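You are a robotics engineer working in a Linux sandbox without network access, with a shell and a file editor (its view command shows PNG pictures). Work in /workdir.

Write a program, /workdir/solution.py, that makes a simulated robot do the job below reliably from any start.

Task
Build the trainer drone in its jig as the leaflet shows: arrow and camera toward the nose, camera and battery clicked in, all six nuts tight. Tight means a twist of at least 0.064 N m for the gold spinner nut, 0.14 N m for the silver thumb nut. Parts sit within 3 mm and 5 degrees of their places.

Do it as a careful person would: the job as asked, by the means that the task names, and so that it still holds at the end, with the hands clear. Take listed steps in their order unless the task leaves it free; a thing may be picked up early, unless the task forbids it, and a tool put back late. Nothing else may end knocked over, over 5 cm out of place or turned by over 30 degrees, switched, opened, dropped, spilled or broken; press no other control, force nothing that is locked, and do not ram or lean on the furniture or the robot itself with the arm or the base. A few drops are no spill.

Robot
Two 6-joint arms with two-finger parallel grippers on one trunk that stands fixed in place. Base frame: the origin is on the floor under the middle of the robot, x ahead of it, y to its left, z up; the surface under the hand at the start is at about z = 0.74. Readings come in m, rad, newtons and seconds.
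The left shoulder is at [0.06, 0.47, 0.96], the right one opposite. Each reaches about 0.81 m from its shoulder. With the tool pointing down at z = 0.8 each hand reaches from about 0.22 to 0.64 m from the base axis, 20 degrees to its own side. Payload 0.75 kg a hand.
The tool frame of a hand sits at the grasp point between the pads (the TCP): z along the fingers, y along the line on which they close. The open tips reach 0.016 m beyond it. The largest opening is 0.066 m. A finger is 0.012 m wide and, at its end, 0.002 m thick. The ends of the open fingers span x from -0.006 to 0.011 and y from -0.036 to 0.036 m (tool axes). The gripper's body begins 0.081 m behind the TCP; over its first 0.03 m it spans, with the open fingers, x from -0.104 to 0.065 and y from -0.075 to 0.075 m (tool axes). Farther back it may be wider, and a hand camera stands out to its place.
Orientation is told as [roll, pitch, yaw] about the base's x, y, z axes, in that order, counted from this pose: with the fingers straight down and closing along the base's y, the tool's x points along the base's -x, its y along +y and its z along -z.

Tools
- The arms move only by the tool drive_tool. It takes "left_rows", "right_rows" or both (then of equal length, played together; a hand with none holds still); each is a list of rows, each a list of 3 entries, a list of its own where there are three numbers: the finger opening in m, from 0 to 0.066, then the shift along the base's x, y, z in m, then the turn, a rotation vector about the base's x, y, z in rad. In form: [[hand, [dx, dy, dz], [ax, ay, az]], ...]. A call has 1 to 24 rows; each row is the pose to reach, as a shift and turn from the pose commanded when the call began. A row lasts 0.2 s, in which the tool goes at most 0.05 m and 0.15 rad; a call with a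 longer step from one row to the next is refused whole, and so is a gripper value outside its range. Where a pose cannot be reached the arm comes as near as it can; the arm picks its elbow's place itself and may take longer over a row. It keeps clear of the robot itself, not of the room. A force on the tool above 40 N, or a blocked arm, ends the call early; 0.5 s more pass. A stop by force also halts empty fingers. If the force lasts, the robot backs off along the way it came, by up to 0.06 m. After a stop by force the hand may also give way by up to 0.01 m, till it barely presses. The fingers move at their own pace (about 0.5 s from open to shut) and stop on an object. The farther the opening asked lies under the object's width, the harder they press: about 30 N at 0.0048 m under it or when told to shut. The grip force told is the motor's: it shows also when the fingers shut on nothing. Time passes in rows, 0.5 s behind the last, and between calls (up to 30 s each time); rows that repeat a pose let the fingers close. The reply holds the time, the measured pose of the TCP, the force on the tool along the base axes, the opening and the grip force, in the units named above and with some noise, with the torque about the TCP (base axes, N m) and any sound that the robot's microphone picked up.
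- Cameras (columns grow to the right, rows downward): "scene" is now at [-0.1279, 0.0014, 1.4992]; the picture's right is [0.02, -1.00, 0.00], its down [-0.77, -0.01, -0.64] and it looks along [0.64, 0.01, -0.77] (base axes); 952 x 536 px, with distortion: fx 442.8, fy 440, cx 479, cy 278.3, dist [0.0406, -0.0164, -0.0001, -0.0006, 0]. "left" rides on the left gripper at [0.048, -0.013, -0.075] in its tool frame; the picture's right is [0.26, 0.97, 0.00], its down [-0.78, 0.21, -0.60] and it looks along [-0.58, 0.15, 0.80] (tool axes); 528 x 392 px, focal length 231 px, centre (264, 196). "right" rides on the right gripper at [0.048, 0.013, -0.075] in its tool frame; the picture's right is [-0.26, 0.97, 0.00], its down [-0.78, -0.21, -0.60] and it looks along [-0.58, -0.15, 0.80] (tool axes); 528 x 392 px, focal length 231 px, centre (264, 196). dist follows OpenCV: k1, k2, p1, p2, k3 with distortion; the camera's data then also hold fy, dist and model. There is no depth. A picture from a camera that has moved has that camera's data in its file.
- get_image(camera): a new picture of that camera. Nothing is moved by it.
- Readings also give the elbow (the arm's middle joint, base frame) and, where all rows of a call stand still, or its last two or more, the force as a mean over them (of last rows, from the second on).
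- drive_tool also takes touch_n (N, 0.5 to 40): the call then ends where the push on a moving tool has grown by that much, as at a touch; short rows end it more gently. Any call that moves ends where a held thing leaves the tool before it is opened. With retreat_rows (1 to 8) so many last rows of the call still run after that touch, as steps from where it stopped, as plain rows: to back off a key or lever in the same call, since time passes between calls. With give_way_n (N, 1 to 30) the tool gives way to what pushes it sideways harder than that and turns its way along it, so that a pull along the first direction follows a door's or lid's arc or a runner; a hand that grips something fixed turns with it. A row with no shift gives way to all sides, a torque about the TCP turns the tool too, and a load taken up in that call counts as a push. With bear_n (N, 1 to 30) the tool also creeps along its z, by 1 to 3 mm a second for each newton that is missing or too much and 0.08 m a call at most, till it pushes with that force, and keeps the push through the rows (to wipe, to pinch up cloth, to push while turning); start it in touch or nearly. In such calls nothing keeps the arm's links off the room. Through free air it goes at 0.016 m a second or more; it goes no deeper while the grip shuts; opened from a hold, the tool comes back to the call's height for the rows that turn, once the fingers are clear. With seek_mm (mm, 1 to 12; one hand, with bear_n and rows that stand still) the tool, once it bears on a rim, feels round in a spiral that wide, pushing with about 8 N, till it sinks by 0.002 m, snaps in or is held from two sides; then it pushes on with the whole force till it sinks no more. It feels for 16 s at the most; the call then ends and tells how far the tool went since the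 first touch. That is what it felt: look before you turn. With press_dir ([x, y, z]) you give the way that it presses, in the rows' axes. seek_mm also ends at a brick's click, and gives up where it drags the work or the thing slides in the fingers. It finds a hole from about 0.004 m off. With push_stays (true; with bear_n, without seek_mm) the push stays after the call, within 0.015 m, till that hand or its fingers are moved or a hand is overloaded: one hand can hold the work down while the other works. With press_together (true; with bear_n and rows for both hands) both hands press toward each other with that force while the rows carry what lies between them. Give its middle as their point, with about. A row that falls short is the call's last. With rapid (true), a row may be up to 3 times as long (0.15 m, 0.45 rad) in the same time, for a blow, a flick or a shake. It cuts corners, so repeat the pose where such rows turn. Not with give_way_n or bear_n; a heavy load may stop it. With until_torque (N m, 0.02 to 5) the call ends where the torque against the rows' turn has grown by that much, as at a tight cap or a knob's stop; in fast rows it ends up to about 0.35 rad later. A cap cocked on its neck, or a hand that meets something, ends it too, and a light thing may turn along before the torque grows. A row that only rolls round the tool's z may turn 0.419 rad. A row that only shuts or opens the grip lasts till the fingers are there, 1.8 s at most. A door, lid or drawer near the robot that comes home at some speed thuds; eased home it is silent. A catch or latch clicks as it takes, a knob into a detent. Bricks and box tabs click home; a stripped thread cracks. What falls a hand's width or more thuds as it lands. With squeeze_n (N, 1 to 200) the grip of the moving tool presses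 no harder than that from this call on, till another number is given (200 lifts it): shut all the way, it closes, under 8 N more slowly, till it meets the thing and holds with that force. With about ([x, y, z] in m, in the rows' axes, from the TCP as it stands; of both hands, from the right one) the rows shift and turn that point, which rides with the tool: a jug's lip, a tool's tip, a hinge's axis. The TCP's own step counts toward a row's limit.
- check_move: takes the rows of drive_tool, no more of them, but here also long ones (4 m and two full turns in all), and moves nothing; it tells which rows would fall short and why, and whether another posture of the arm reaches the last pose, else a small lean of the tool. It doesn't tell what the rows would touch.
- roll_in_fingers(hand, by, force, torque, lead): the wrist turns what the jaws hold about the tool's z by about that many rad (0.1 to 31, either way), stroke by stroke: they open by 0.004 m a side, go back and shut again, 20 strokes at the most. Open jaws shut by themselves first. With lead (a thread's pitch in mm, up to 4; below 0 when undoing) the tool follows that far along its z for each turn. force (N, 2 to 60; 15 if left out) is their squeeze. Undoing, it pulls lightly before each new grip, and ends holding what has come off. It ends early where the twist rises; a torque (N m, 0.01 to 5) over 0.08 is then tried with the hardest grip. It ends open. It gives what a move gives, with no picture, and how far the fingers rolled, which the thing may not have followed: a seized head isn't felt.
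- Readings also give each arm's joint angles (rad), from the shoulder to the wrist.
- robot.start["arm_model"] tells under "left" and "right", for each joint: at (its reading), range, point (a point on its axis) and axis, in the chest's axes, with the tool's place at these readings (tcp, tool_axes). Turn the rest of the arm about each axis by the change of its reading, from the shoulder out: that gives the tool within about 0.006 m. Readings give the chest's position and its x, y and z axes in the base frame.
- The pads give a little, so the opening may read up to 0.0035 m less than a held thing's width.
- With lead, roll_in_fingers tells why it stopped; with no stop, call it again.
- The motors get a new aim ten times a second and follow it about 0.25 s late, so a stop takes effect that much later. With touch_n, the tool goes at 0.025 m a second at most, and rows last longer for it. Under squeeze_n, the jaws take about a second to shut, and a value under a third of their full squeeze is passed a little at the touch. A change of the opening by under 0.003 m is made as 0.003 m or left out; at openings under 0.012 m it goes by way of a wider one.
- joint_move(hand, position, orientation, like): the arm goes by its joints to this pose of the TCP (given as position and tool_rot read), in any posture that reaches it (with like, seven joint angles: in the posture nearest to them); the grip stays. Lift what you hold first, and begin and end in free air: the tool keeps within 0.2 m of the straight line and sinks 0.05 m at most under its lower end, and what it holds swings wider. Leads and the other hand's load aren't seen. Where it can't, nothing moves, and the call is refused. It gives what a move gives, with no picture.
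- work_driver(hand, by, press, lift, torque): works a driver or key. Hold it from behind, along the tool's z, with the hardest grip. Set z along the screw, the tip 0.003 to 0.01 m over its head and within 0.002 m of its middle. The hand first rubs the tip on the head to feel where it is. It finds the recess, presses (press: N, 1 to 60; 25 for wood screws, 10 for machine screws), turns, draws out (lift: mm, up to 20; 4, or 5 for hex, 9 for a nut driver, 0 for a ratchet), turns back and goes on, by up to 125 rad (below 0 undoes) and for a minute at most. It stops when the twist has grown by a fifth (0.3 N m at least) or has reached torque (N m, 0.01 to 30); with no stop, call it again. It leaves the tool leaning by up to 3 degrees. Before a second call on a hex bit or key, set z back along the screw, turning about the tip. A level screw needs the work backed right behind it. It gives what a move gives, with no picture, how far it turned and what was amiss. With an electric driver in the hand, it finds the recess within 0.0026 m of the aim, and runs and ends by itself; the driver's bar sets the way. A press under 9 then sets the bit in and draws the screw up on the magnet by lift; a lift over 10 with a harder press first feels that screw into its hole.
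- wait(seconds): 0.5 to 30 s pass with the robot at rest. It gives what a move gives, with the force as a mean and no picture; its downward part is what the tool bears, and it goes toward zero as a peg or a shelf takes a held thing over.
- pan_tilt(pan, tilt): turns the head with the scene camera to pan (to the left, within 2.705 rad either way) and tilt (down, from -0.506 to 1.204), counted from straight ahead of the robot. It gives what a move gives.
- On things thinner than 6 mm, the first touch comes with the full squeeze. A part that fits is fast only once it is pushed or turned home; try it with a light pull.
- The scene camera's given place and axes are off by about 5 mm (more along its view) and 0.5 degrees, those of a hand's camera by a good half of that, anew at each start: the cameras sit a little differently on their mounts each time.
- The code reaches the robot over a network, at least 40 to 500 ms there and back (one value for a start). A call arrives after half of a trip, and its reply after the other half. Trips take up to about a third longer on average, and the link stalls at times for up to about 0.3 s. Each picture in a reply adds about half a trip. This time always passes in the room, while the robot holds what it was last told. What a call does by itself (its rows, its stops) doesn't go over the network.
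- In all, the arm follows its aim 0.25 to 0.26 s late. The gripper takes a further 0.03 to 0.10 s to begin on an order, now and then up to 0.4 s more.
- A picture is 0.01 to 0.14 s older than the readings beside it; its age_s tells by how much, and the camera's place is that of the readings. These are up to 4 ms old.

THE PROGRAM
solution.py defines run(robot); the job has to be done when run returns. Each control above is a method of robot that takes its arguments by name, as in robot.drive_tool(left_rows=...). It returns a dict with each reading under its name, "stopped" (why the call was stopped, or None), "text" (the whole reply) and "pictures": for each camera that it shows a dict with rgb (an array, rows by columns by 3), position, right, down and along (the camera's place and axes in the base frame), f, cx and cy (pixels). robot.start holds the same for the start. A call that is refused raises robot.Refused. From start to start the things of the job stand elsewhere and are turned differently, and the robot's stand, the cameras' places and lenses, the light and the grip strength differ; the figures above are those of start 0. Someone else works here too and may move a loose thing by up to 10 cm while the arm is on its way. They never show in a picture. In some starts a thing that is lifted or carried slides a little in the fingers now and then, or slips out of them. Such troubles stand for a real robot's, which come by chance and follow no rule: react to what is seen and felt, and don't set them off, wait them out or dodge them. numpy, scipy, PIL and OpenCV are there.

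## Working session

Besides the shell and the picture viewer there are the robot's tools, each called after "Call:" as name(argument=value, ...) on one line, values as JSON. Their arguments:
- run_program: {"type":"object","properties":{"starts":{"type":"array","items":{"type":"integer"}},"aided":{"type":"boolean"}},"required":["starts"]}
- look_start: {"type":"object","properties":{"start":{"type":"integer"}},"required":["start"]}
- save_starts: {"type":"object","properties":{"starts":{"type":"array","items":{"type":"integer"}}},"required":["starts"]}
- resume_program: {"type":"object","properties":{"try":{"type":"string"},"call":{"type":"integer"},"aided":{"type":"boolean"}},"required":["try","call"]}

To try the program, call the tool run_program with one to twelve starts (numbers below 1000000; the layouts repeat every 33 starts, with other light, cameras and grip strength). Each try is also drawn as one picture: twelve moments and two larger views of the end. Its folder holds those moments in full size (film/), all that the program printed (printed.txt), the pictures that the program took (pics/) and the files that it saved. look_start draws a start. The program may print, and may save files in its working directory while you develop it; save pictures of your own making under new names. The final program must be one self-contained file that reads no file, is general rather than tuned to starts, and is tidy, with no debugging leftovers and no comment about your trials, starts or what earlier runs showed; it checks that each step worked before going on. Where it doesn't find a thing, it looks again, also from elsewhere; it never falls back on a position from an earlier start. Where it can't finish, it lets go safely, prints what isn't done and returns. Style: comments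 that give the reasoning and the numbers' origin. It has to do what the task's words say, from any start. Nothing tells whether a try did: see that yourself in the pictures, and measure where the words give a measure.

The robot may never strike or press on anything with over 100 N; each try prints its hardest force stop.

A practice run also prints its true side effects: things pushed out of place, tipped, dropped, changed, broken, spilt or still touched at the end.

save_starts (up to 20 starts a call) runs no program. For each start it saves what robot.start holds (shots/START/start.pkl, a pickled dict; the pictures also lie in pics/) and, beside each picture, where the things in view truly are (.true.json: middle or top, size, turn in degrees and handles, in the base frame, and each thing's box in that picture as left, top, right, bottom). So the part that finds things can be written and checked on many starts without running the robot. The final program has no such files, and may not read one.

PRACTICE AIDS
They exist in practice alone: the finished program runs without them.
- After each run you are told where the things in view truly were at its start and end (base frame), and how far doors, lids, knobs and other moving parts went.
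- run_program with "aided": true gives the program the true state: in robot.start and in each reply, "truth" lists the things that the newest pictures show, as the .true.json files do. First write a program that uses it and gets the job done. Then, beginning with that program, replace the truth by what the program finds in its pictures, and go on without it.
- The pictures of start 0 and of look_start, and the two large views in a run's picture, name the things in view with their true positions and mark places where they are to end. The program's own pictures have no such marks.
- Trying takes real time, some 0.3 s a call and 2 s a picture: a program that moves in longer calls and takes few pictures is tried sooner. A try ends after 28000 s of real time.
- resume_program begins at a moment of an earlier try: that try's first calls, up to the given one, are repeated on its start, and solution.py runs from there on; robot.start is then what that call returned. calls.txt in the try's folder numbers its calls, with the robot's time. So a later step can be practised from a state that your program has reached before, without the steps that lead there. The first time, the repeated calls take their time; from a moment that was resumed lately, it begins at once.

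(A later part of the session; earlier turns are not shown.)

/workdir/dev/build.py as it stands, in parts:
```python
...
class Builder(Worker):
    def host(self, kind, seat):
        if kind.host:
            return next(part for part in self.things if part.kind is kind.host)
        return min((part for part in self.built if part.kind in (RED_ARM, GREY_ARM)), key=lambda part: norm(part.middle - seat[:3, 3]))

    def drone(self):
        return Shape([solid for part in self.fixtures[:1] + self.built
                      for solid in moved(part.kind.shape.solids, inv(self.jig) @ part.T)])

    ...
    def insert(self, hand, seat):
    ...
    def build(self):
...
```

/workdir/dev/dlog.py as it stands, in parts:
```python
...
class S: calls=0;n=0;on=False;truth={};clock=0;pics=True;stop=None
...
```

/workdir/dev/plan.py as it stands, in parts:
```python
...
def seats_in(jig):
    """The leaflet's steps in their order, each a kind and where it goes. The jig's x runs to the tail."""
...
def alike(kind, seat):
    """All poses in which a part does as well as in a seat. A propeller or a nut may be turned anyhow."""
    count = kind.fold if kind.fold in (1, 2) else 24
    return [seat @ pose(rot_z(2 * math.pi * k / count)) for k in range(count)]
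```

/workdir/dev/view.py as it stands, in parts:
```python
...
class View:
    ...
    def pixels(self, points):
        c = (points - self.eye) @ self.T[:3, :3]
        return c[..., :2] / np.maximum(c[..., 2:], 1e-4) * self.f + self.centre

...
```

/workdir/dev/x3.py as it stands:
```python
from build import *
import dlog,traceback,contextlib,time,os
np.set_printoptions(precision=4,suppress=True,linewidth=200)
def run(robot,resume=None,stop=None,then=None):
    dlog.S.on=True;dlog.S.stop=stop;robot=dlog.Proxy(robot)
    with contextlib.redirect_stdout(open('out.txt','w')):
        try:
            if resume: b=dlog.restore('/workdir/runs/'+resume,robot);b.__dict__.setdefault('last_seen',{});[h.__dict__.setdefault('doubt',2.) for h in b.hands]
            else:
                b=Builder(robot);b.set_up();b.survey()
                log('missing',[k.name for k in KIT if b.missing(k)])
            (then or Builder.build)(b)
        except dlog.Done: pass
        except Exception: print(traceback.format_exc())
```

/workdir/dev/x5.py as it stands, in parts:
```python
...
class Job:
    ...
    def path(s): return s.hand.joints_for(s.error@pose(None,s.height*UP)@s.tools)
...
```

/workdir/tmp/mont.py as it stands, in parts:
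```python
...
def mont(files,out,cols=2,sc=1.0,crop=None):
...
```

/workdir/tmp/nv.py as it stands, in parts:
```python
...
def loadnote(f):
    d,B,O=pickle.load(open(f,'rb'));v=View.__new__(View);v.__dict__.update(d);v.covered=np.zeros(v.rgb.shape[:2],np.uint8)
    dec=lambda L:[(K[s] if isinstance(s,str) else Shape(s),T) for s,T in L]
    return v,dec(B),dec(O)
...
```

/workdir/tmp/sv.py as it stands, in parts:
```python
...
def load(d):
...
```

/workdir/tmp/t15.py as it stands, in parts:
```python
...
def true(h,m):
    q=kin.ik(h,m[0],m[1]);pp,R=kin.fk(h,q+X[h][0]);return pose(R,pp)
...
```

```bash
cd /workdir; cat tmp/t30.py; cat tmp/nv.py; sed -n 1,200p dev/find.py | grep -n "def \|^class " ; grep -n "def \|^class " dev/shape.py
```

```text
import sys;sys.path.insert(0,'dev')
from plan import *
import pickle,time
np.set_printoptions(precision=3,suppress=True,linewidth=200)
KINDS={k.name:k for k in list(KIT)+[JIG,RACK,PEG_BOARD,LEAFLET]}
class Rb: start=pickle.load(open('shots/0/start.pkl','rb'))
hands=[Hand(Rb,s) for s in SHOULDER]
t=time.time();print(len(HAND),[len(grips_of(k).T) for k in KIT],time.time()-t)
def desc(m,p):
    G=grips_of(p.kind);o=f'{m.hand.side[0]}{m.cost:.1f}('
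    for T in(p.T,m.goal): R=(T@G.T[m.grip])[:3,:3];o+=f'{math.degrees(math.asin(-R[2,0])):.0f} '
    return o[:-1]+')'
for run in sys.argv[1:]:
    W=[Part(KINDS[n],T) for n,T in pickle.load(open(run+'/world.pkl','rb'))];jig=W[0].T;loose=[p for p in W if p.kind in KIT];t=time.time();out=[]
    bare=lambda P:((P[...,0]>jig[0,3]-.22)&(abs(P[...,1]-jig[1,3])<.6)).all(-1)
    for kind,seat in seats_in(jig):
        p=min((p for p in loose if p.kind is kind),key=lambda p:norm(p.middle-seat[:3,3]));loose.remove(p);room=Room([x.body for x in W if x is not p]);o=kind.name[:5]+':';p.T=shifted(p.T,UP*max(0,-p.foot))
        for k in range(4):
            m=next_move(hands,p,alike(kind,shifted(seat,UP*(.007 if kind.fold==0 else .004 if kind.fold==3 else 0))),room,jig)
            if not np.isfinite(m.cost): o+='FAIL';break
            o+=desc(m,p);p.T=m.goal
            if m.final: break
        else: o+='LOOP'
        p.T=seat;out.append(o if k>1 or 'FAIL' in o or m.cost>3 or 'pro' in kind.name else o[:5]+str(k))
    print(run,jig[:2,3],round(time.time()-t),' '.join(out))
"""nv.py run cols size(auto crop px or scale) patterns... -> tmp/m.png"""
import sys;sys.path.insert(0,'/workdir/dev')
from dbg import *;from parts import *
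K={k.name:k.shape for k in list(KIT)+[JIG,RACK,PEG_BOARD,LEAFLET]}
def loadnote(f):
    d,B,O=pickle.load(open(f,'rb'));v=View.__new__(View);v.__dict__.update(d);v.covered=np.zeros(v.rgb.shape[:2],np.uint8)
    dec=lambda L:[(K[s] if isinstance(s,str) else Shape(s),T) for s,T in L]
    return v,dec(B),dec(O)
if __name__=='__main__':
    run=glob.glob(f'/workdir/runs/{sys.argv[1]}*')[0];sc=float(sys.argv[3]);ims=[]
    for pat in sys.argv[4:]:
        if '-' in pat and pat.replace('-','').isdigit():
            a,b=map(int,pat.split('-'));F=[f for f in sorted(glob.glob(run+'/notes/*')) if a<=int(f.split('/')[-1][:4])<=b]
        else: F=sorted(glob.glob(f'{run}/notes/*{pat}*'))
        for f in F:
            v,B,O=loadnote(f);n=f.split('/')[-1][:-4];crop=None
            if sc>20 and B:
                uv=v.pixels(apply(B[0][1],np.vstack([B[0][0].a,B[0][0].b])));c=np.r_[np.maximum(uv.min(0)-30,0),np.minimum(uv.max(0)+30,v.size)].astype(int)
                if min(c[2]-c[0],c[3]-c[1])>10: crop=c
            ims.append(draw(v,B,sc,crop,O,n[:4]+n[9:]))
    mont(ims,'/workdir/tmp/m.png',int(sys.argv[2]));print(len(ims))
6:class Pattern:
9:    def __init__(self, kind, R):
33:class Finder:
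36:    def __init__(self, view):
47:    def smeared(self, paint, reach):
57:    def lookup(self, points):
62:    def score(self, pattern, places, turns, reach):
75:    def guesses(self, kind, R, centre, span, count, lift=0.0, apart=0.5):
6:def loft(low, high, paint, smooth=False):
11:def prism(outline, z0, z1, paint):
15:def box(x0, x1, y0, y1, z0, z1, paint):
20:def rod(x, y, z0, z1, r, paint, top=None, sides=SIDES):
29:def wall(inner, outer, half, z0, z1, bevel, paint, mid=0.0):
36:def moved(solids, T):
40:def spun(solids, degrees):
44:class Shape:
47:    def __init__(self, solids):
78:    def cast(self, origin, rays):
92:    def distance(self, points):
```

```bash
cd /workdir/dev; python - <<'E'
s=open('build.py').read()
s=s.replace("""    def drone(self):
""","""    def seat_on_host(self, kind, seat):
        \"\"\"A seat of the leaflet, moved along with the part that locates it.\"\"\"
        host = self.host(kind, seat)
        drawn = [T for other, place in seats_in(self.jig) if other is host.kind for T in alike(other, place)] or [self.jig]
        return host.T @ inv(min(drawn, key=lambda T: abs(T - host.T).sum())) @ seat

    def drone(self):
""")
s=s.replace("""            if kind.host:
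                host = self.host(kind, seat)
                seat = host.T @ inv(next((T for k, T in seats_in(self.jig) if k is kind.host), self.jig)) @ seat if kind.host.fold == 1 else seat
""","""            seat = self.seat_on_host(kind, seat)
""")
open('build.py','w').write(s)
E
cat > x7.py <<'E'
from screw import *
from x5 import put,drop,fetch
import dlog
def rest(b):
    dlog.S.stop=lambda b,tag: tag=='step' and len(b.built)==16
    b.build()
E
cat > ../solution.py <<'E'
import sys;sys.path.insert(0,'/workdir/dev')
import x3,x7
def run(robot): x3.run(robot,'024_start0/marks/639.pkl',then=x7.rest)
E
```

```text
(no output)
```

Call:
resume_program(try="024_start0", call=639, aided=true)

```text
start 0: the program ran to its end; ended at 2283 s after 227 calls; force stops 0; side effects: none; picture: runs/025_start0/film.png
truly, at the start (base frame, m): bottom plate middle [0.665, -0.165, 0.767], turned -176.0 degrees; red motor arm middle [0.364, -0.246, 0.76], turned -1.0 degrees; red motor arm middle [0.363, -0.144, 0.76], turned 82.0 degrees; grey motor arm middle [0.422, -0.346, 0.76], turned 76.0 degrees; grey motor arm middle [0.367, -0.516, 0.76], turned 72.0 degrees; clamp plate middle [0.533, -0.26, 0.765], turned -58.0 degrees; autopilot board middle [0.345, -0.029, 0.748], turned -146.0 degrees; battery plate middle [0.642, -0.459, 0.751], turned -84.0 degrees; white propeller middle [0.454, 0.327, 0.764], turned 0.0 degrees; blue propeller middle [0.586, 0.329, 0.764], turned 0.0 degrees; white propeller middle [0.454, 0.191, 0.764], turned 0.0 degrees; blue propeller middle [0.573, 0.205, 0.75], turned 6.0 degrees; yellow camera middle [0.354, 0.054, 0.751], turned 157.0 degrees; silver thumb nut middle [0.408, 0.092, 0.746], turned 147.0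 degrees; silver thumb nut middle [0.523, 0.429, 0.746], turned -35.0 degrees; trainer battery middle [0.323, -0.381, 0.756], turned 45.0 degrees
truly, at the end (base frame, m): bottom plate middle [0.493, -0.05, 0.791], turned -90.0 degrees; red motor arm middle [0.454, -0.104, 0.788], turned -134.0 degrees; red motor arm middle [0.453, 0.002, 0.788], turned 136.0 degrees; grey motor arm middle [0.559, 0.001, 0.788], turned 43.0 degrees; grey motor arm middle [0.559, -0.102, 0.788], turned -44.0 degrees; clamp plate middle [0.505, -0.05, 0.787], turned -90.0 degrees; autopilot board middle [0.506, -0.05, 0.783], turned -90.0 degrees; battery plate middle [0.505, -0.051, 0.808], turned -90.0 degrees; white propeller middle [0.403, 0.039, 0.796], turned 175.0 degrees; blue propeller middle [0.419, -0.197, 0.744], turned 13.0 degrees; white propeller middle [0.307, -0.019, 0.744], turned -90.0 degrees; blue propeller middle [0.575, 0.204, 0.75], turned -8.0 degrees; yellow camera middle [0.427, -0.05, 0.781], turned -90.0 degrees; silver thumb nut middle [0.453, -0.05, 0.812], turned -9.0 degrees; trainer battery middle [0.505, -0.051, 0.822], turned -90.0 degrees; gold spinner nut middle [0.356, 0.126, 0.747], turned 30.0 degrees
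```

```bash
cd /workdir; cut -c1-190 runs/025_start0/out.txt | grep -v settle | head -150
```

```text
 639 MARK step clock 0 cpu 1
 643 inspect battery [-3.4 1.8 7.9 | 2.0 4.9 -0.0] 0.03 foot 3.35 tilt 5.10
 643    flat 0.03 foot 8.26
 643 TROUBLE the battery is no longer where it was
 653 inspect battery [-0.4 -0.4 0.3 | -0.3 1.3 -0.2] 0.66 foot -0.72 tilt 0.89
 653    flat 0.65 foot -0.35
 653 move battery right 0.23 True [501.6 -48.2 804.5 | -0.5 -0.4 -0.7] hold [ 0.  0. 19.]
 655 refit [-0.1 0.8 0.3 | 0.0 -0.0 0.1] 0.71 606.15
 657 refit [0.4 0.6 -0.4 | -0.1 -0.4 -0.0] 0.62 1542.33
 658 grasp miss [-0.3 0.0 -0.4 | 0.1 -0.1 -0.2]
 659 closed 34.40 of 34.50 [-0.2 -0.2 -0.7 | -0.1 0.2 -0.3]
 661 in hand [-0.1 0.2 -0.5 | 0.0 0.9 -0.0] 0.67 34.40
 661    slid [-0.1 0.2 -0.5 | -0.0 1.0 -0.0] 0.67
 661 MARK held clock 1825 cpu 3
 665 in hand [-0.1 0.3 -0.5 | -0.1 0.8 -0.0] 0.67 34.40
 665 sight [-0.3 -0.4 -0.3 | 0.4 0.0 -0.1] 0.61 2505.55 host [0.1 -0.9 -0.0 | -0.0 0.0 -0.2] 0.72 157.28
 667 in hand [-0.1 0.3 -0.7 | -0.1 0.6 -0.1] 0.68 34.40
 667 sight [-0.3 -0.2 0.1 | 0.4 0.1 -0.1] 0.57 2774.31 host [0.0 -0.8 -0.0 | -0.0 0.0 -0.2] 0.72 171.54
 668 peck 0 [0. 0.] [ 0.8 -1.3  2.4]
 669 in hand [-0.1 0.3 -0.6 | -0.1 0.7 -0.1] 0.69 34.40
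 669 sight [-0.2 -0.2 -0.5 | 0.3 -0.0 -0.1] 0.58 2683.64 host [0.0 -0.9 -0.0 | -0.0 0.0 -0.0] 0.72 189.88
 669 seen [ 0.7 -0.9  2.8]
 669 MARK engaged clock 1844 cpu 3
 670 press 8 [-1.0 0.6 0.3 | -0.2 0.1 -0.1] [ 1.926 -2.43   7.244 -5.294 -2.511  3.75 ] [ 0.    18.265 11.82   5.254  8.686  0.053] [-0.2  0.1  9.5]
 672 SOUND heard: snap
 672 press 14 [-2.4 0.6 2.8 | -0.3 -0.3 -0.2] [ 0.828  4.054  2.737  1.204  0.983 -1.72 ] [ 0.    31.966 20.708  9.144 15.273  0.093] [ 9.1 11.5 14.1]
 674 in hand [-0.0 0.3 -0.7 | -0.0 1.8 -0.1] 0.67 34.40
 680 PLACED battery [-0.0 -0.5 0.8 | 0.1 0.0 0.7] 0.49 free [0.6 -0.4 2.1 | 1.8 -1.3 -0.3] 0.58
 680 MARK step clock 1866 cpu 4
 687 inspect blue propeller [1.2 -2.0 0.2 | 1.9 -0.1 119.8] 0.71 foot 4.36 tilt 0.67
 687    flat 0.71 foot 4.38
 687 move blue propeller left 2.05 True [592.4 35.9 790.2 | -1.4 1.9 163.1] hold [7.5 0.  6.2]
 690 refit [-0.0 0.8 2.0 | -0.0 -0.2 -0.0] 0.67 827.53
 692 refit [-0.2 1.3 1.2 | -0.1 -0.3 -0.1] 0.61 2019.13
 694 grasp miss [-0.2 0.2 0.2 | -0.1 0.2 0.3]
 695 closed 0.00 of 13.00 [2.8 1.6 -1.4 | 0.0 0.4 0.4]
 697 in hand [-0.7 0.2 -0.9 | -0.2 0.0 1.1] 0.12 0.00
 697    slid [-1.3 0.2 0.6 | -0.2 -6.9 1.2] 0.15
 697 MARK held clock 1904 cpu 5
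 700 in hand [-0.8 -0.0 -0.5 | -0.0 -0.0 0.5] 0.04 0.00
 700    slid [-0.6 0.1 -0.6 | -0.1 -8.7 1.6] 0.07
 700 sight [-1.6 0.2 -0.4 | 0.3 0.2 0.3] 0.52 1482.16 host [-0.2 -0.1 -0.0 | 0.0 -0.0 -0.1] 0.60 18.68
 702 in hand [-0.3 0.1 -0.1 | -0.1 -0.0 0.5] 0.04 0.00
 702    slid [-1.0 -0.1 -0.4 | 0.0 -8.4 1.0] 0.06
 702 sight [-1.4 -0.0 -0.8 | 0.1 0.1 0.4] 0.58 1406.17 host [-0.1 -0.0 -0.0 | 0.0 0.0 -0.0] 0.55 9.82
 703 peck 0 [0. 0.] [-0.7 -0.2  7.9]
 704 in hand [-0.3 0.1 -0.2 | -0.0 -0.0 0.0] 0.04 0.00
 704 sight [-1.6 -0.0 -0.7 | 0.2 0.2 0.4] 0.56 1382.92 host [0.0 0.0 0.0 | 0.0 0.0 0.0] 0.00 0.00
 704 seen [-0.6 -0.3  7.9]
 704 MARK engaged clock 1920 cpu 6
 705 down [-2.7 1.4 7.9 | 0.5 1.0 -0.1]
 712 PLACED blue propeller [-0.1 0.0 0.0 | 0.0 -0.0 -0.0] 0.07 free [-0.0 0.1 15.4 | 1.8 -2.4 -1.3] 0.09
 712 MARK step clock 1942 cpu 6
 716 inspect white propeller [-0.4 0.5 2.1 | 2.3 2.8 -0.6] 0.80 foot 19.07 tilt 0.58
 716    flat 0.80 foot 19.08
 716 move white propeller left 1.59 False [300.0 0.0 740.0 | 0.0 0.0 0.0] hold [7.5 0.  3.5]
 719 refit [-0.7 1.2 2.3 | -0.1 0.0 -0.1] 0.79 901.75
 721 refit [-0.7 1.3 1.3 | -0.1 0.1 -0.3] 0.49 2024.28
 723 grasp miss [0.8 0.4 -0.4 | -0.2 0.1 -0.1]
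 724 closed 12.60 of 13.00 [0.8 2.2 -0.5 | -0.0 -0.2 -0.1]
 726 in hand [0.8 0.5 -0.0 | 0.1 -0.7 -1.9] 0.22 12.30
 726    slid [0.4 0.1 -1.1 | 0.5 -8.5 -2.0] 0.28
 726 MARK held clock 1971 cpu 8
 728 in hand [0.1 -0.1 0.6 | 0.0 0.0 -0.0] 0.28 12.30
 729 set down [1.1 -3.3 3.1 | -0.9 -0.3 -0.1]
 738 inspect white propeller [2.2 -0.3 -0.4 | 0.2 0.2 3.7] 0.82 foot -0.42 tilt 0.27
 738    flat 0.82 foot -0.44
 738 move white propeller right 1.15 True [588.2 -137.6 790.1 | 1.3 1.6 -105.8] hold [-3.75   6.495  5.   ]
 740 refit [-0.0 -0.8 1.9 | -0.0 0.0 0.1] 0.83 556.14
 742 refit [0.0 -0.5 1.0 | 0.1 0.1 0.0] 0.77 1110.91
 744 grasp miss [0.8 0.7 -1.0 | -0.3 0.2 0.0]
 745 STOP drive_tool stopped in row 3 (right hand): the held thing left the tool; the commanded pose is now the measured one
 745 closed 0.00 of 13.00 [3.4 1.7 -2.9 | -0.3 0.9 0.1]
 747 in hand [0.2 -0.1 -0.2 | -0.0 -0.0 1.0] 0.14 0.00
 747    slid [-0.3 -0.2 -0.7 | -0.0 5.0 0.6] 0.16
 747 MARK held clock 2019 cpu 10
 752 in hand [0.2 -0.2 0.1 | 0.0 -0.0 -0.3] 0.06 0.00
 752    slid [0.2 -0.4 -0.1 | -0.0 -8.4 -0.8] 0.08
 752 sight [-0.4 0.1 -1.0 | 0.0 -0.0 -0.0] 0.44 2349.64 host [0.3 0.2 -0.0 | -0.0 -0.0 0.1] 0.53 106.09
 754 in hand [-0.4 0.1 -0.0 | -0.0 -0.0 0.0] 0.04 0.00
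 754    slid [-0.2 0.1 -0.1 | 0.1 -4.5 -0.3] 0.06
 754 sight [0.1 0.1 -0.5 | 0.1 -0.1 -0.0] 0.47 2061.09 host [0.2 0.1 0.0 | -0.0 0.0 0.1] 0.54 62.13
 755 peck 0 [0. 0.] [0.7 1.4 7.6]
 756 in hand [0.3 0.2 0.3 | -0.0 0.0 0.1] 0.07 0.00
 756 sight [-0.4 -0.3 -0.4 | 0.0 -0.0 0.0] 0.47 1970.52 host [0.0 0.0 0.0 | 0.0 0.0 0.0] 0.00 0.00
 756 seen [1.9 1.8 7.3]
 756 MARK engaged clock 2040 cpu 10
 757 down [-4.6 3.2 6.7 | 0.8 0.9 0.1]
 763 PLACED white propeller [0.3 -0.4 0.0 | -0.0 -0.0 0.6] 0.10 free [-0.4 -1.5 -0.1 | -1.6 -3.6 1.3] 0.13
 763 MARK step clock 2055 cpu 10
 769 inspect white propeller [-0.5 0.1 -1.1 | 1.2 -2.6 0.0] 0.79 foot 18.52 tilt 0.40
 769    flat 0.79 foot 18.53
 769 move white propeller left 1.35 True [417.6 41.6 790.1 | -0.2 -0.7 -61.6] hold [-3.75   6.495  3.5  ]
 771 refit [-0.8 0.4 2.7 | -0.0 0.0 0.1] 0.79 862.01
 773 refit [-1.0 0.4 1.8 | -0.2 0.1 0.3] 0.49 1952.83
 774 TROUBLE the white propeller is no longer where it was
 784 inspect white propeller [-0.3 -0.5 1.0 | -1.3 0.4 -0.1] 0.80 foot 18.35 tilt 0.56
 784    flat 0.80 foot 18.36
 784 move white propeller left 1.35 True [417.6 41.6 790.1 | -0.7 0.8 178.3] hold [-3.75  -6.495  3.5  ]
 786 refit [-0.1 -0.9 2.8 | -0.0 -0.0 0.0] 0.79 821.31
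 788 refit [-0.2 -1.2 1.6 | 0.2 -0.0 0.1] 0.56 1914.89
 789 grasp miss [0.6 0.1 -0.5 | -0.1 0.2 0.1]
 790 closed 12.00 of 13.00 [-0.5 1.0 -0.8 | -0.1 0.0 -0.0]
 792 in hand [-0.4 -0.9 -1.3 | 0.0 -0.4 -0.1] 0.27 12.00
 792    slid [-0.9 -0.9 -0.7 | 0.3 -7.8 -0.3] 0.32
 792 MARK held clock 2119 cpu 14
 795 in hand [-0.1 -0.1 -0.3 | 0.1 -0.1 -0.2] 0.38 11.80
 795 sight [-2.0 -1.6 0.1 | 0.1 -0.3 0.0] 0.44 2318.60 host [-0.0 -0.1 0.1 | -0.0 -0.0 0.3] 0.55 212.38
 797 in hand [-0.0 -0.1 -0.4 | 0.0 -0.3 -0.3] 0.37 11.80
 797 sight [-1.7 -2.4 0.8 | 0.3 -0.0 0.2] 0.48 2152.09 host [0.2 -0.1 -0.0 | -0.0 -0.0 0.0] 0.58 330.49
 798 peck 0 [0. 0.] [-0.4  0.1 15.7]
 799 peck 1 [ 0.5  -0.25] [ 0.1  0.3 12.1]
 800 peck 2 [-0.5 -1. ] [-0.4  0.2 12.1]
 801 peck 3 [1. 1.] [-0.4  0.2 12. ]
 802 in hand [-0.1 -0.1 -0.4 | -0.0 -0.1 -0.4] 0.38 11.80
 802 sight [-1.9 -2.9 0.7 | 0.5 -0.1 0.5] 0.48 1792.51 host [0.1 -0.1 -0.0 | -0.0 -0.0 0.1] 0.55 331.16
 802 seen [-0.2  0.9 12.1]
 803 peck 4 [ 1. -1.] [ 0.2  0.5 12. ]
 804 peck 5 [-1.5   0.25] [-0.8  0.3 11.5]
 805 peck 6 [-0.25 -1.75] [-0.2  0.2 11.8]
 806 peck 7 [1.75 0.  ] [ 0.2  0.3 11.6]
 807 in hand [-0.1 -0.0 -0.6 | 0.2 -0.0 -1.0] 0.37 11.80
 807 sight [-1.7 -3.0 0.8 | 0.5 0.1 0.5] 0.50 1840.17 host [-0.0 -0.3 0.0 | -0.0 -0.0 0.3] 0.59 357.93
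 807 seen [ 0.2  0.6 11.8]
 808 peck 8 [-0.75  1.75] [-0.5  0.7 11.7]
 809 peck 9 [-1.75 -1.  ] [-1.1  0.1 11.9]
 810 peck 10 [ 1.25 -1.5 ] [-0.3  0.  11.6]
 811 peck 11 [1. 2.] [ 0.4  0.8 11.2]
 812 in hand [-0.0 -0.1 -0.9 | 0.6 0.3 -1.2] 0.38 11.50
 812 sight [-1.6 -2.8 0.8 | 0.3 0.1 0.5] 0.49 1842.61 host [-0.1 -0.4 -0.1 | -0.0 -0.0 0.4] 0.57 362.48
 812 seen [ 0.5  0.7 11.6]
 813 peck 12 [2.25 0.  ] [ 0.3  0.1 11.8]
 814 peck 13 [-0.25 -2.25] [ 0.1 -0.3 11.5]
 815 peck 14 [-2.25  1.25] [-1.2  0.  11.3]
 816 peck 15 [-0.25  2.5 ] [-0.7  0.4 11.7]
 817 in hand [0.0 -0.1 -1.0 | 0.5 0.6 -1.5] 0.38 11.50
 817 sight [-2.5 -2.7 -0.3 | 0.6 -0.4 0.4] 0.50 1893.38 host [-0.1 -0.6 -0.0 | -0.0 -0.0 0.6] 0.58 358.54
 817 seen [ 0.2  0.3 12.9]
 818 peck 16 [-1.75 -1.75] [-0.1 -0.4 12.9]
 819 peck 17 [ 1.75 -1.75] [ 0.4 -0.5 12.9]
 820 peck 18 [2.25 1.5 ] [ 0.9  0.1 12.5]
 821 peck 19 [-3.   -0.25] [-0.3 -0.5 12.6]
 822 in hand [-0.1 -0.1 -0.7 | 0.4 0.4 -1.7] 0.38 11.50
 822 sight [-2.7 -3.7 -0.4 | 0.8 -0.4 0.6] 0.48 1826.87 host [-0.0 -0.6 0.0 | -0.0 -0.0 0.6] 0.59 344.64
 822 seen [ 0.1  0.6 12.3]
 823 peck 20 [ 0.5  -2.75] [-0.1 -0.1 12.3]
 824 peck 21 [-1.5   2.25] [-0.3  0.6 12.4]
 825 peck 22 [ 2.75 -0.75] [ 0.7  0.2 12.3]
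 826 peck 23 [1.   2.75] [ 0.6  0.5 12.1]
 827 in hand [-0.5 -0.1 0.0 | 0.2 0.5 -2.0] 0.38 11.50
```

View /workdir/runs/025_start0/film.png

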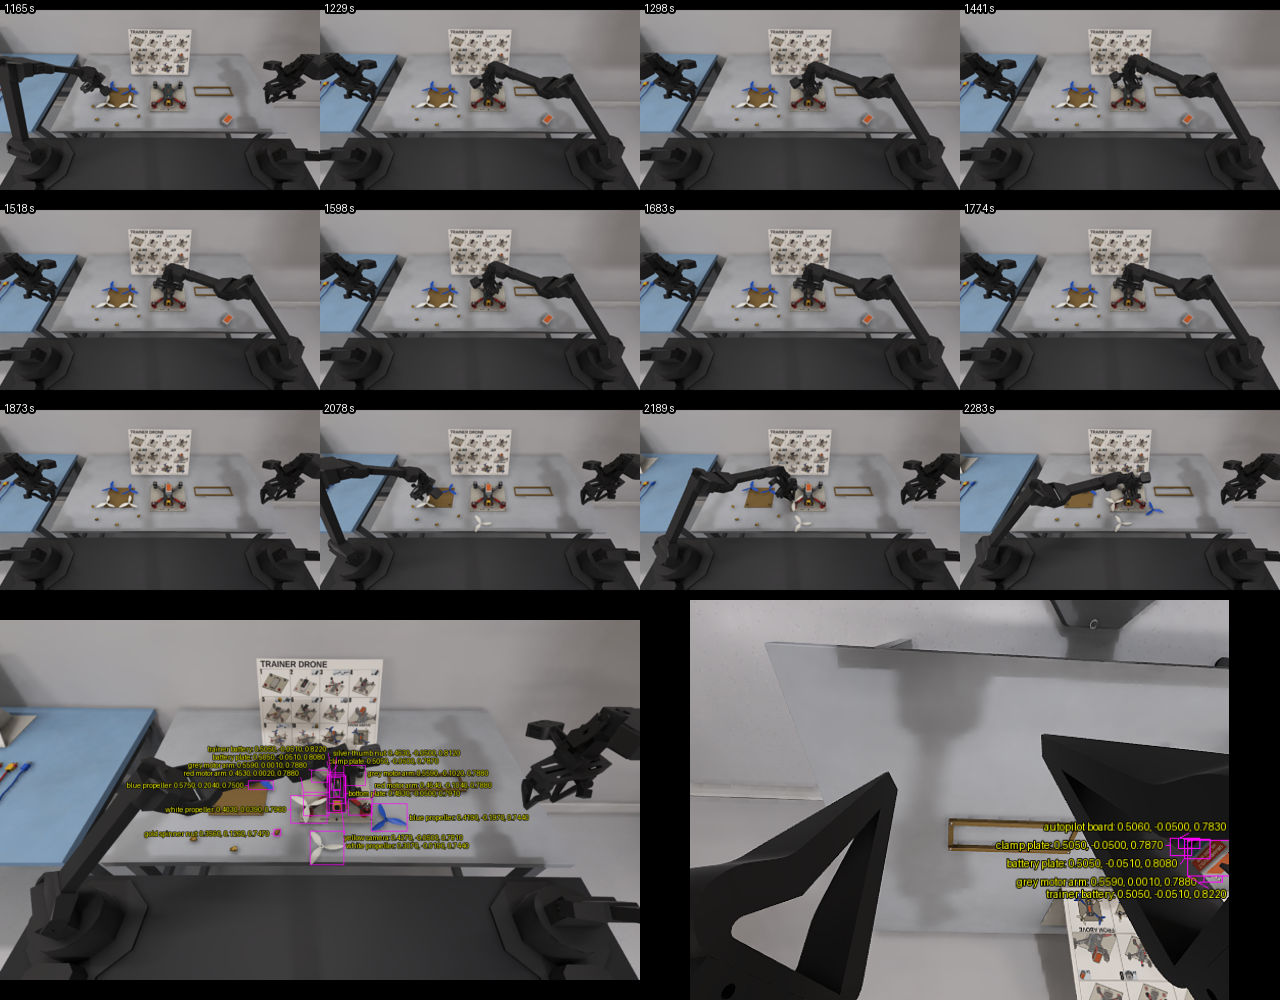

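```bash
cd /workdir; cut -c1-170 runs/025_start0/out.txt | grep -v "settle\|peck" | sed -n '122,175p'; python tmp/nv.py 025 3 1.0 690-697 719-726 742-747
```

```text
 822 seen [ 0.1  0.6 12.3]
 827 in hand [-0.5 -0.1 0.0 | 0.2 0.5 -2.0] 0.38 11.50
 827 sight [-2.2 -3.0 0.0 | 0.2 -0.3 0.7] 0.48 1819.44 host [-0.1 -0.5 -0.0 | -0.0 -0.0 0.6] 0.57 359.69
 827 seen [ 0.3  0.1 10.9]
 827 MARK engaged clock 2191 cpu 15
 828 down [-0.3 0.8 10.0 | 0.6 0.0 -0.2]
 834 PLACED white propeller [2.2 2.4 -0.1 | 0.0 0.0 -3.4] 0.49 free [2.6 2.6 0.0 | -0.1 0.5 -3.8] 0.70
 834 MARK step clock 2205 cpu 15
 839 inspect blue propeller [0.6 0.1 -0.9 | 1.7 -2.2 120.6] 0.70 foot 17.79 tilt 0.97
 839    flat 0.70 foot 17.85
 839 move blue propeller left 2.14 True [414.1 -134.0 791.6 | -0.8 0.4 134.2] hold [7.5 0.  5. ]
 842 refit [-0.1 0.8 1.3 | 0.1 0.0 -0.0] 0.69 789.37
 844 refit [-0.0 1.2 0.7 | 0.0 0.0 -0.1] 0.67 1876.40
 845 grasp miss [-0.2 1.0 0.2 | 0.0 0.1 0.3]
 846 closed 0.30 of 13.00 [0.9 -3.0 -5.0 | 0.7 0.1 -0.1]
 848 in hand [-0.7 -0.2 -0.5 | 0.1 -0.1 -2.0] 0.19 0.00
 848    slid [-0.3 -0.2 -0.5 | 0.1 -9.1 -2.9] 0.24
 848 MARK held clock 2236 cpu 17
 853 in hand [0.3 0.1 1.3 | 0.1 -0.0 -0.6] 0.14 0.00
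 853    slid [0.6 -0.1 1.0 | 0.1 -3.5 -1.4] 0.14
 853 sight [0.9 -3.3 0.0 | 0.2 0.2 0.3] 0.42 3643.96 host [0.5 0.2 0.0 | 0.0 -0.0 0.7] 0.49 434.99
 855 in hand [1.0 0.2 0.8 | 0.1 -0.3 -0.1] 0.14 0.00
 855 sight [1.4 -3.9 0.8 | 0.2 0.3 0.7] 0.41 3507.07 host [0.5 -0.1 -0.0 | 0.0 -0.0 0.5] 0.50 464.97
 856 STOP drive_tool stopped in row 1 (left hand): the held thing left the tool; the commanded pose is now the measured one
 858 in hand [-0.4 -0.2 0.2 | 0.1 0.0 -0.7] 0.13 0.00
 858 sight [0.7 -4.0 0.3 | 0.7 0.2 0.5] 0.42 2981.65 host [0.6 -0.4 -0.0 | -0.0 -0.0 0.9] 0.45 663.89
 858 seen [-2.7  0.2  1.7]
 858 MARK engaged clock 2263 cpu 17
 859 down [0.7 1.0 -4.8 | 0.3 -0.4 0.1]
 866 PLACED blue propeller [0.0 0.7 -0.0 | 0.0 -0.0 -1.2] 0.10 free [-1.0 1.1 -1.3 | 0.6 0.9 -2.0] 0.10
 866 MARK step clock 2282 cpu 18
8
```

View /workdir/tmp/m.png

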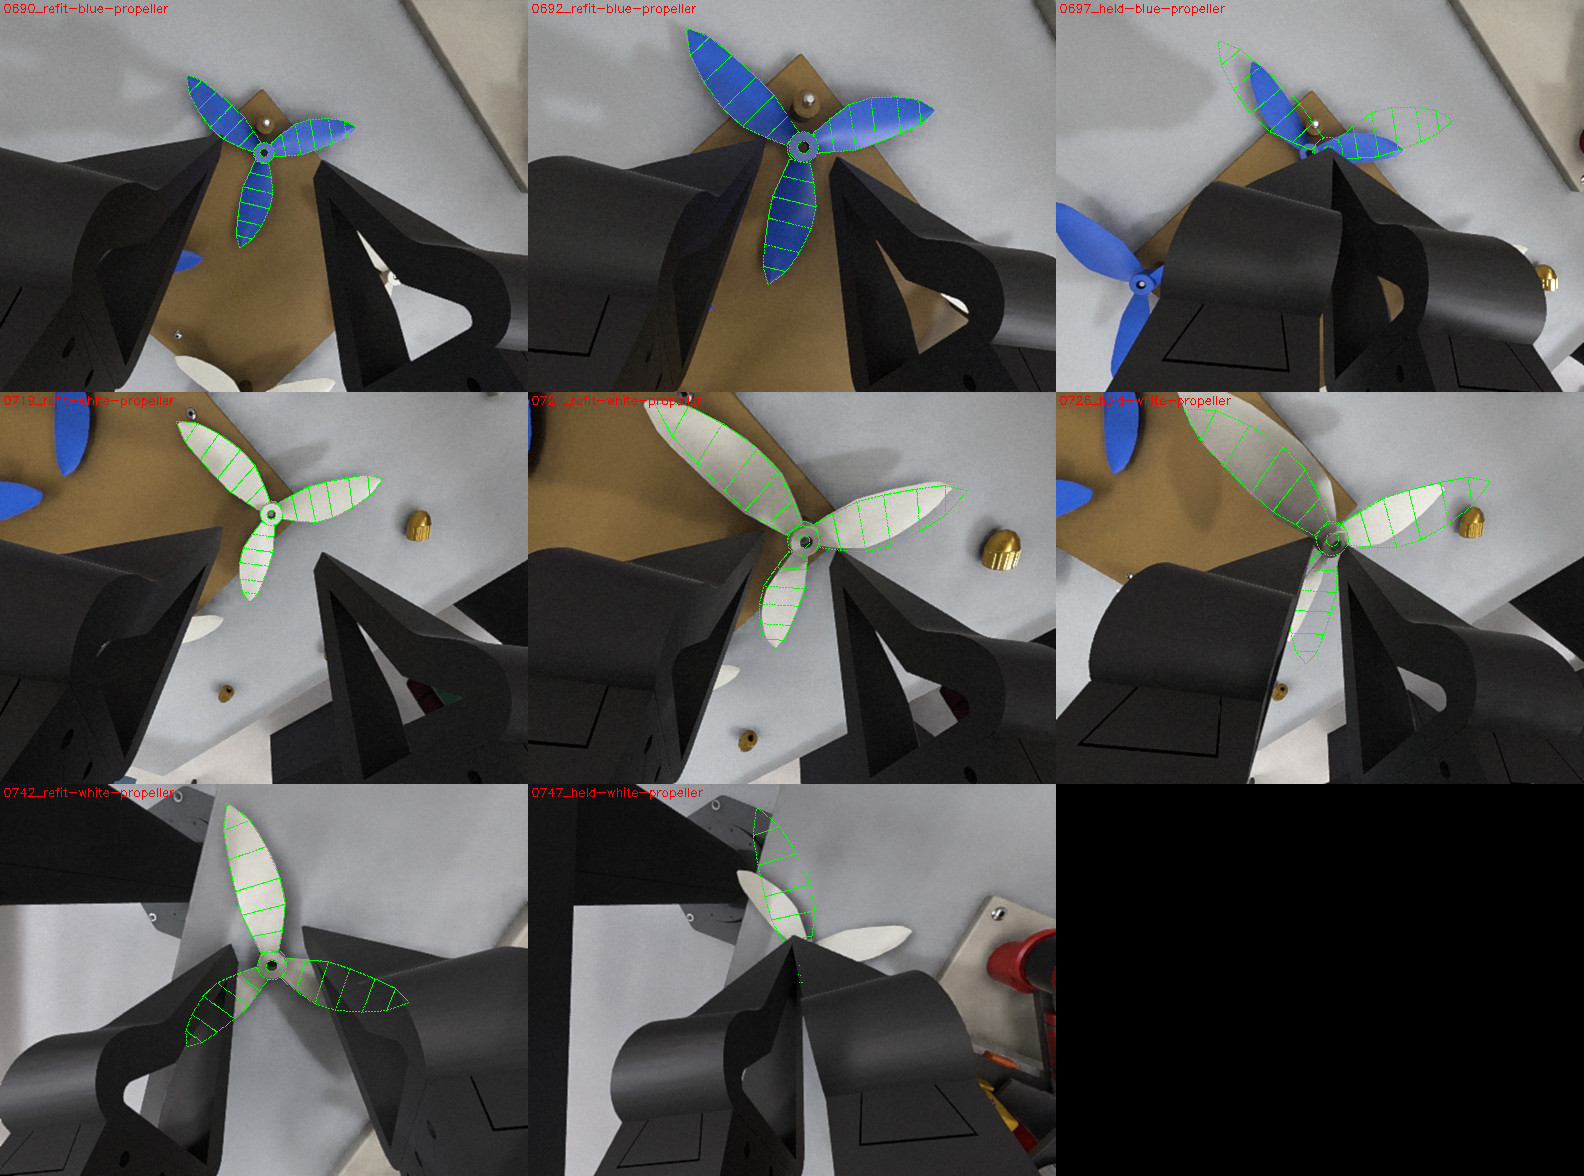

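```bash
cd /workdir; python - <<'E'
import json,glob
for f in sorted(glob.glob('shots/0/pics/*scene*.true.json')):
    d=json.load(open(f))
    L=d if isinstance(d,list) else d.get('things',d)
    for t in L:
        if 'prop' in t['name'] or 'nut' in t['name']: print(t)
E
grep -A12 "^--- 72[34] \|^--- 790\|^--- 846\|^--- 745" runs/025_start0/replies.txt | grep -v "right_j\|left_j\|elbow\|chest\|head" | cut -c1-200 | head -60; ls runs/025_start0/pics | head -5; ls runs/025_start0/pics | wc -l
```

```text
{'name': 'white propeller', 'centre': [0.454, 0.327, 0.764], 'size': [0.098, 0.111, 0.007], 'yaw': 0.0, 'tilt': 0, 'foot_top_z': [0.76, 0.767], 'box': [292, 263, 347, 300]}
{'name': 'blue propeller', 'centre': [0.586, 0.329, 0.764], 'size': [0.098, 0.111, 0.007], 'yaw': 0.0, 'tilt': 0, 'foot_top_z': [0.76, 0.767], 'box': [309, 241, 352, 252]}
{'name': 'white propeller', 'centre': [0.454, 0.191, 0.764], 'size': [0.098, 0.111, 0.007], 'yaw': 0.0, 'tilt': 0, 'foot_top_z': [0.76, 0.767], 'box': [360, 264, 415, 301]}
{'name': 'blue propeller', 'centre': [0.573, 0.205, 0.75], 'size': [0.098, 0.111, 0.007], 'yaw': 6.0, 'tilt': 0, 'foot_top_z': [0.746, 0.753], 'box': [367, 231, 417, 262]}
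{'name': 'silver thumb nut', 'centre': [0.408, 0.092, 0.746], 'size': [0.02, 0.02, 0.013], 'yaw': 147.0, 'tilt': 0, 'foot_top_z': [0.74, 0.753], 'box': [432, 300, 442, 311]}
{'name': 'silver thumb nut', 'centre': [0.523, 0.429, 0.746], 'size': [0.02, 0.02, 0.013], 'yaw': -35.0, 'tilt': 0, 'foot_top_z': [0.74, 0.753], 'box': [284, 257, 295, 266]}
--- 723 drive_tool {}
clock: 1967.0
left_position: [0.4346, 0.2009, 0.7803]
left_tool_rot: [0.037, 0.138, 2.117]
left_wrist_force: [-5.1, 3.0, 4.9]
left_mean force: [-6.45, 3.91, 5.27]
left_ft_torque: [0.24, 0.28, -0.05]
left_width: 0.0311
left_grip_force: 0.0
right_position: [0.2824, -0.4747, 0.9933]
right_tool_rot: [-0.047, -0.037, 0.339]
--
--- 724 drive_tool {'squeeze_n': 200}
clock: 1968.7
left_position: [0.433, 0.2, 0.7803]
left_tool_rot: [0.035, 0.133, 2.117]
left_wrist_force: [-5.8, 3.0, 10.3]
left_mean force: [-6.58, 3.87, 10.97]
left_ft_torque: [-0.28, 0.15, 0.04]
left_width: 0.0126
left_grip_force: 30.0
right_position: [0.2824, -0.4747, 0.9933]
right_tool_rot: [-0.047, -0.038, 0.339]
--
--- 745 drive_tool {'squeeze_n': 200}
clock: 2016.3
left_position: [0.2818, 0.4642, 0.9939]
left_tool_rot: [-0.042, -0.031, -0.297]
left_wrist_force: [-0.6, -0.3, -1.5]
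left_mean force: [5.04, -0.4, -0.56]
left_ft_torque: [0.0, -0.26, 0.01]
left_width: 0.0227
left_grip_force: 0.0
right_position: [0.3009, 0.0076, 0.7605]
right_tool_rot: [0.059, 0.316, -0.932]
--
--- 790 drive_tool {'squeeze_n': 200}
clock: 2116.3
left_position: [0.4313, 0.3178, 0.777]
left_tool_rot: [0.003, 0.182, -2.084]
left_wrist_force: [-9.2, 4.7, 6.4]
left_mean force: [-9.9, 4.82, 6.42]
left_ft_torque: [-0.16, -0.34, -0.05]
left_width: 0.012
left_grip_force: 29.9
right_position: [0.2822, -0.4735, 0.993]
right_tool_rot: [-0.047, -0.035, 0.337]
--
--- 846 drive_tool {'squeeze_n': 200}
clock: 2233.7
left_position: [0.5701, 0.3541, 0.7839]
left_tool_rot: [-0.01, 0.668, 2.117]
left_wrist_force: [-4.8, 1.1, 2.0]
left_mean force: [-1.48, 1.09, 1.69]
left_ft_torque: [0.13, -0.33, 0.35]
left_width: 0.0003
left_grip_force: 30.1
right_position: [0.2821, -0.4737, 0.9936]
right_tool_rot: [-0.049, -0.038, 0.337]
712_right.json
712_right.png
714_right.json
714_right.png
716_right.json
148
```

```bash
cd /workdir; python - <<'E'
import sys;sys.path.insert(0,'tmp');sys.path.insert(0,'dev')
from nv import *
ims=[]
for n in ('0692','0721','0726','0742','0788','0792','0797','0827','0844','0848'):
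    f=[f for f in sorted(glob.glob(f'runs/025_start0/notes/{n}*')) if 'sight' not in f][0]
    v,B,O=loadnote(f);c=v.pixels(B[0][1][:3,3]).astype(int)
    x0,y0=max(0,c[0]-65),max(0,c[1]-60)
    im=cv2.resize(v.rgb[y0:y0+130,x0:x0+130],None,fx=3,fy=3,interpolation=cv2.INTER_CUBIC)
    im=(255*(im/255)**.7).astype(np.uint8)
    cv2.putText(im,n,(5,15),0,.5,(255,0,0));ims.append(im)
mont(ims,'/workdir/tmp/m.png',4)
E
```

```text
(no output)
```

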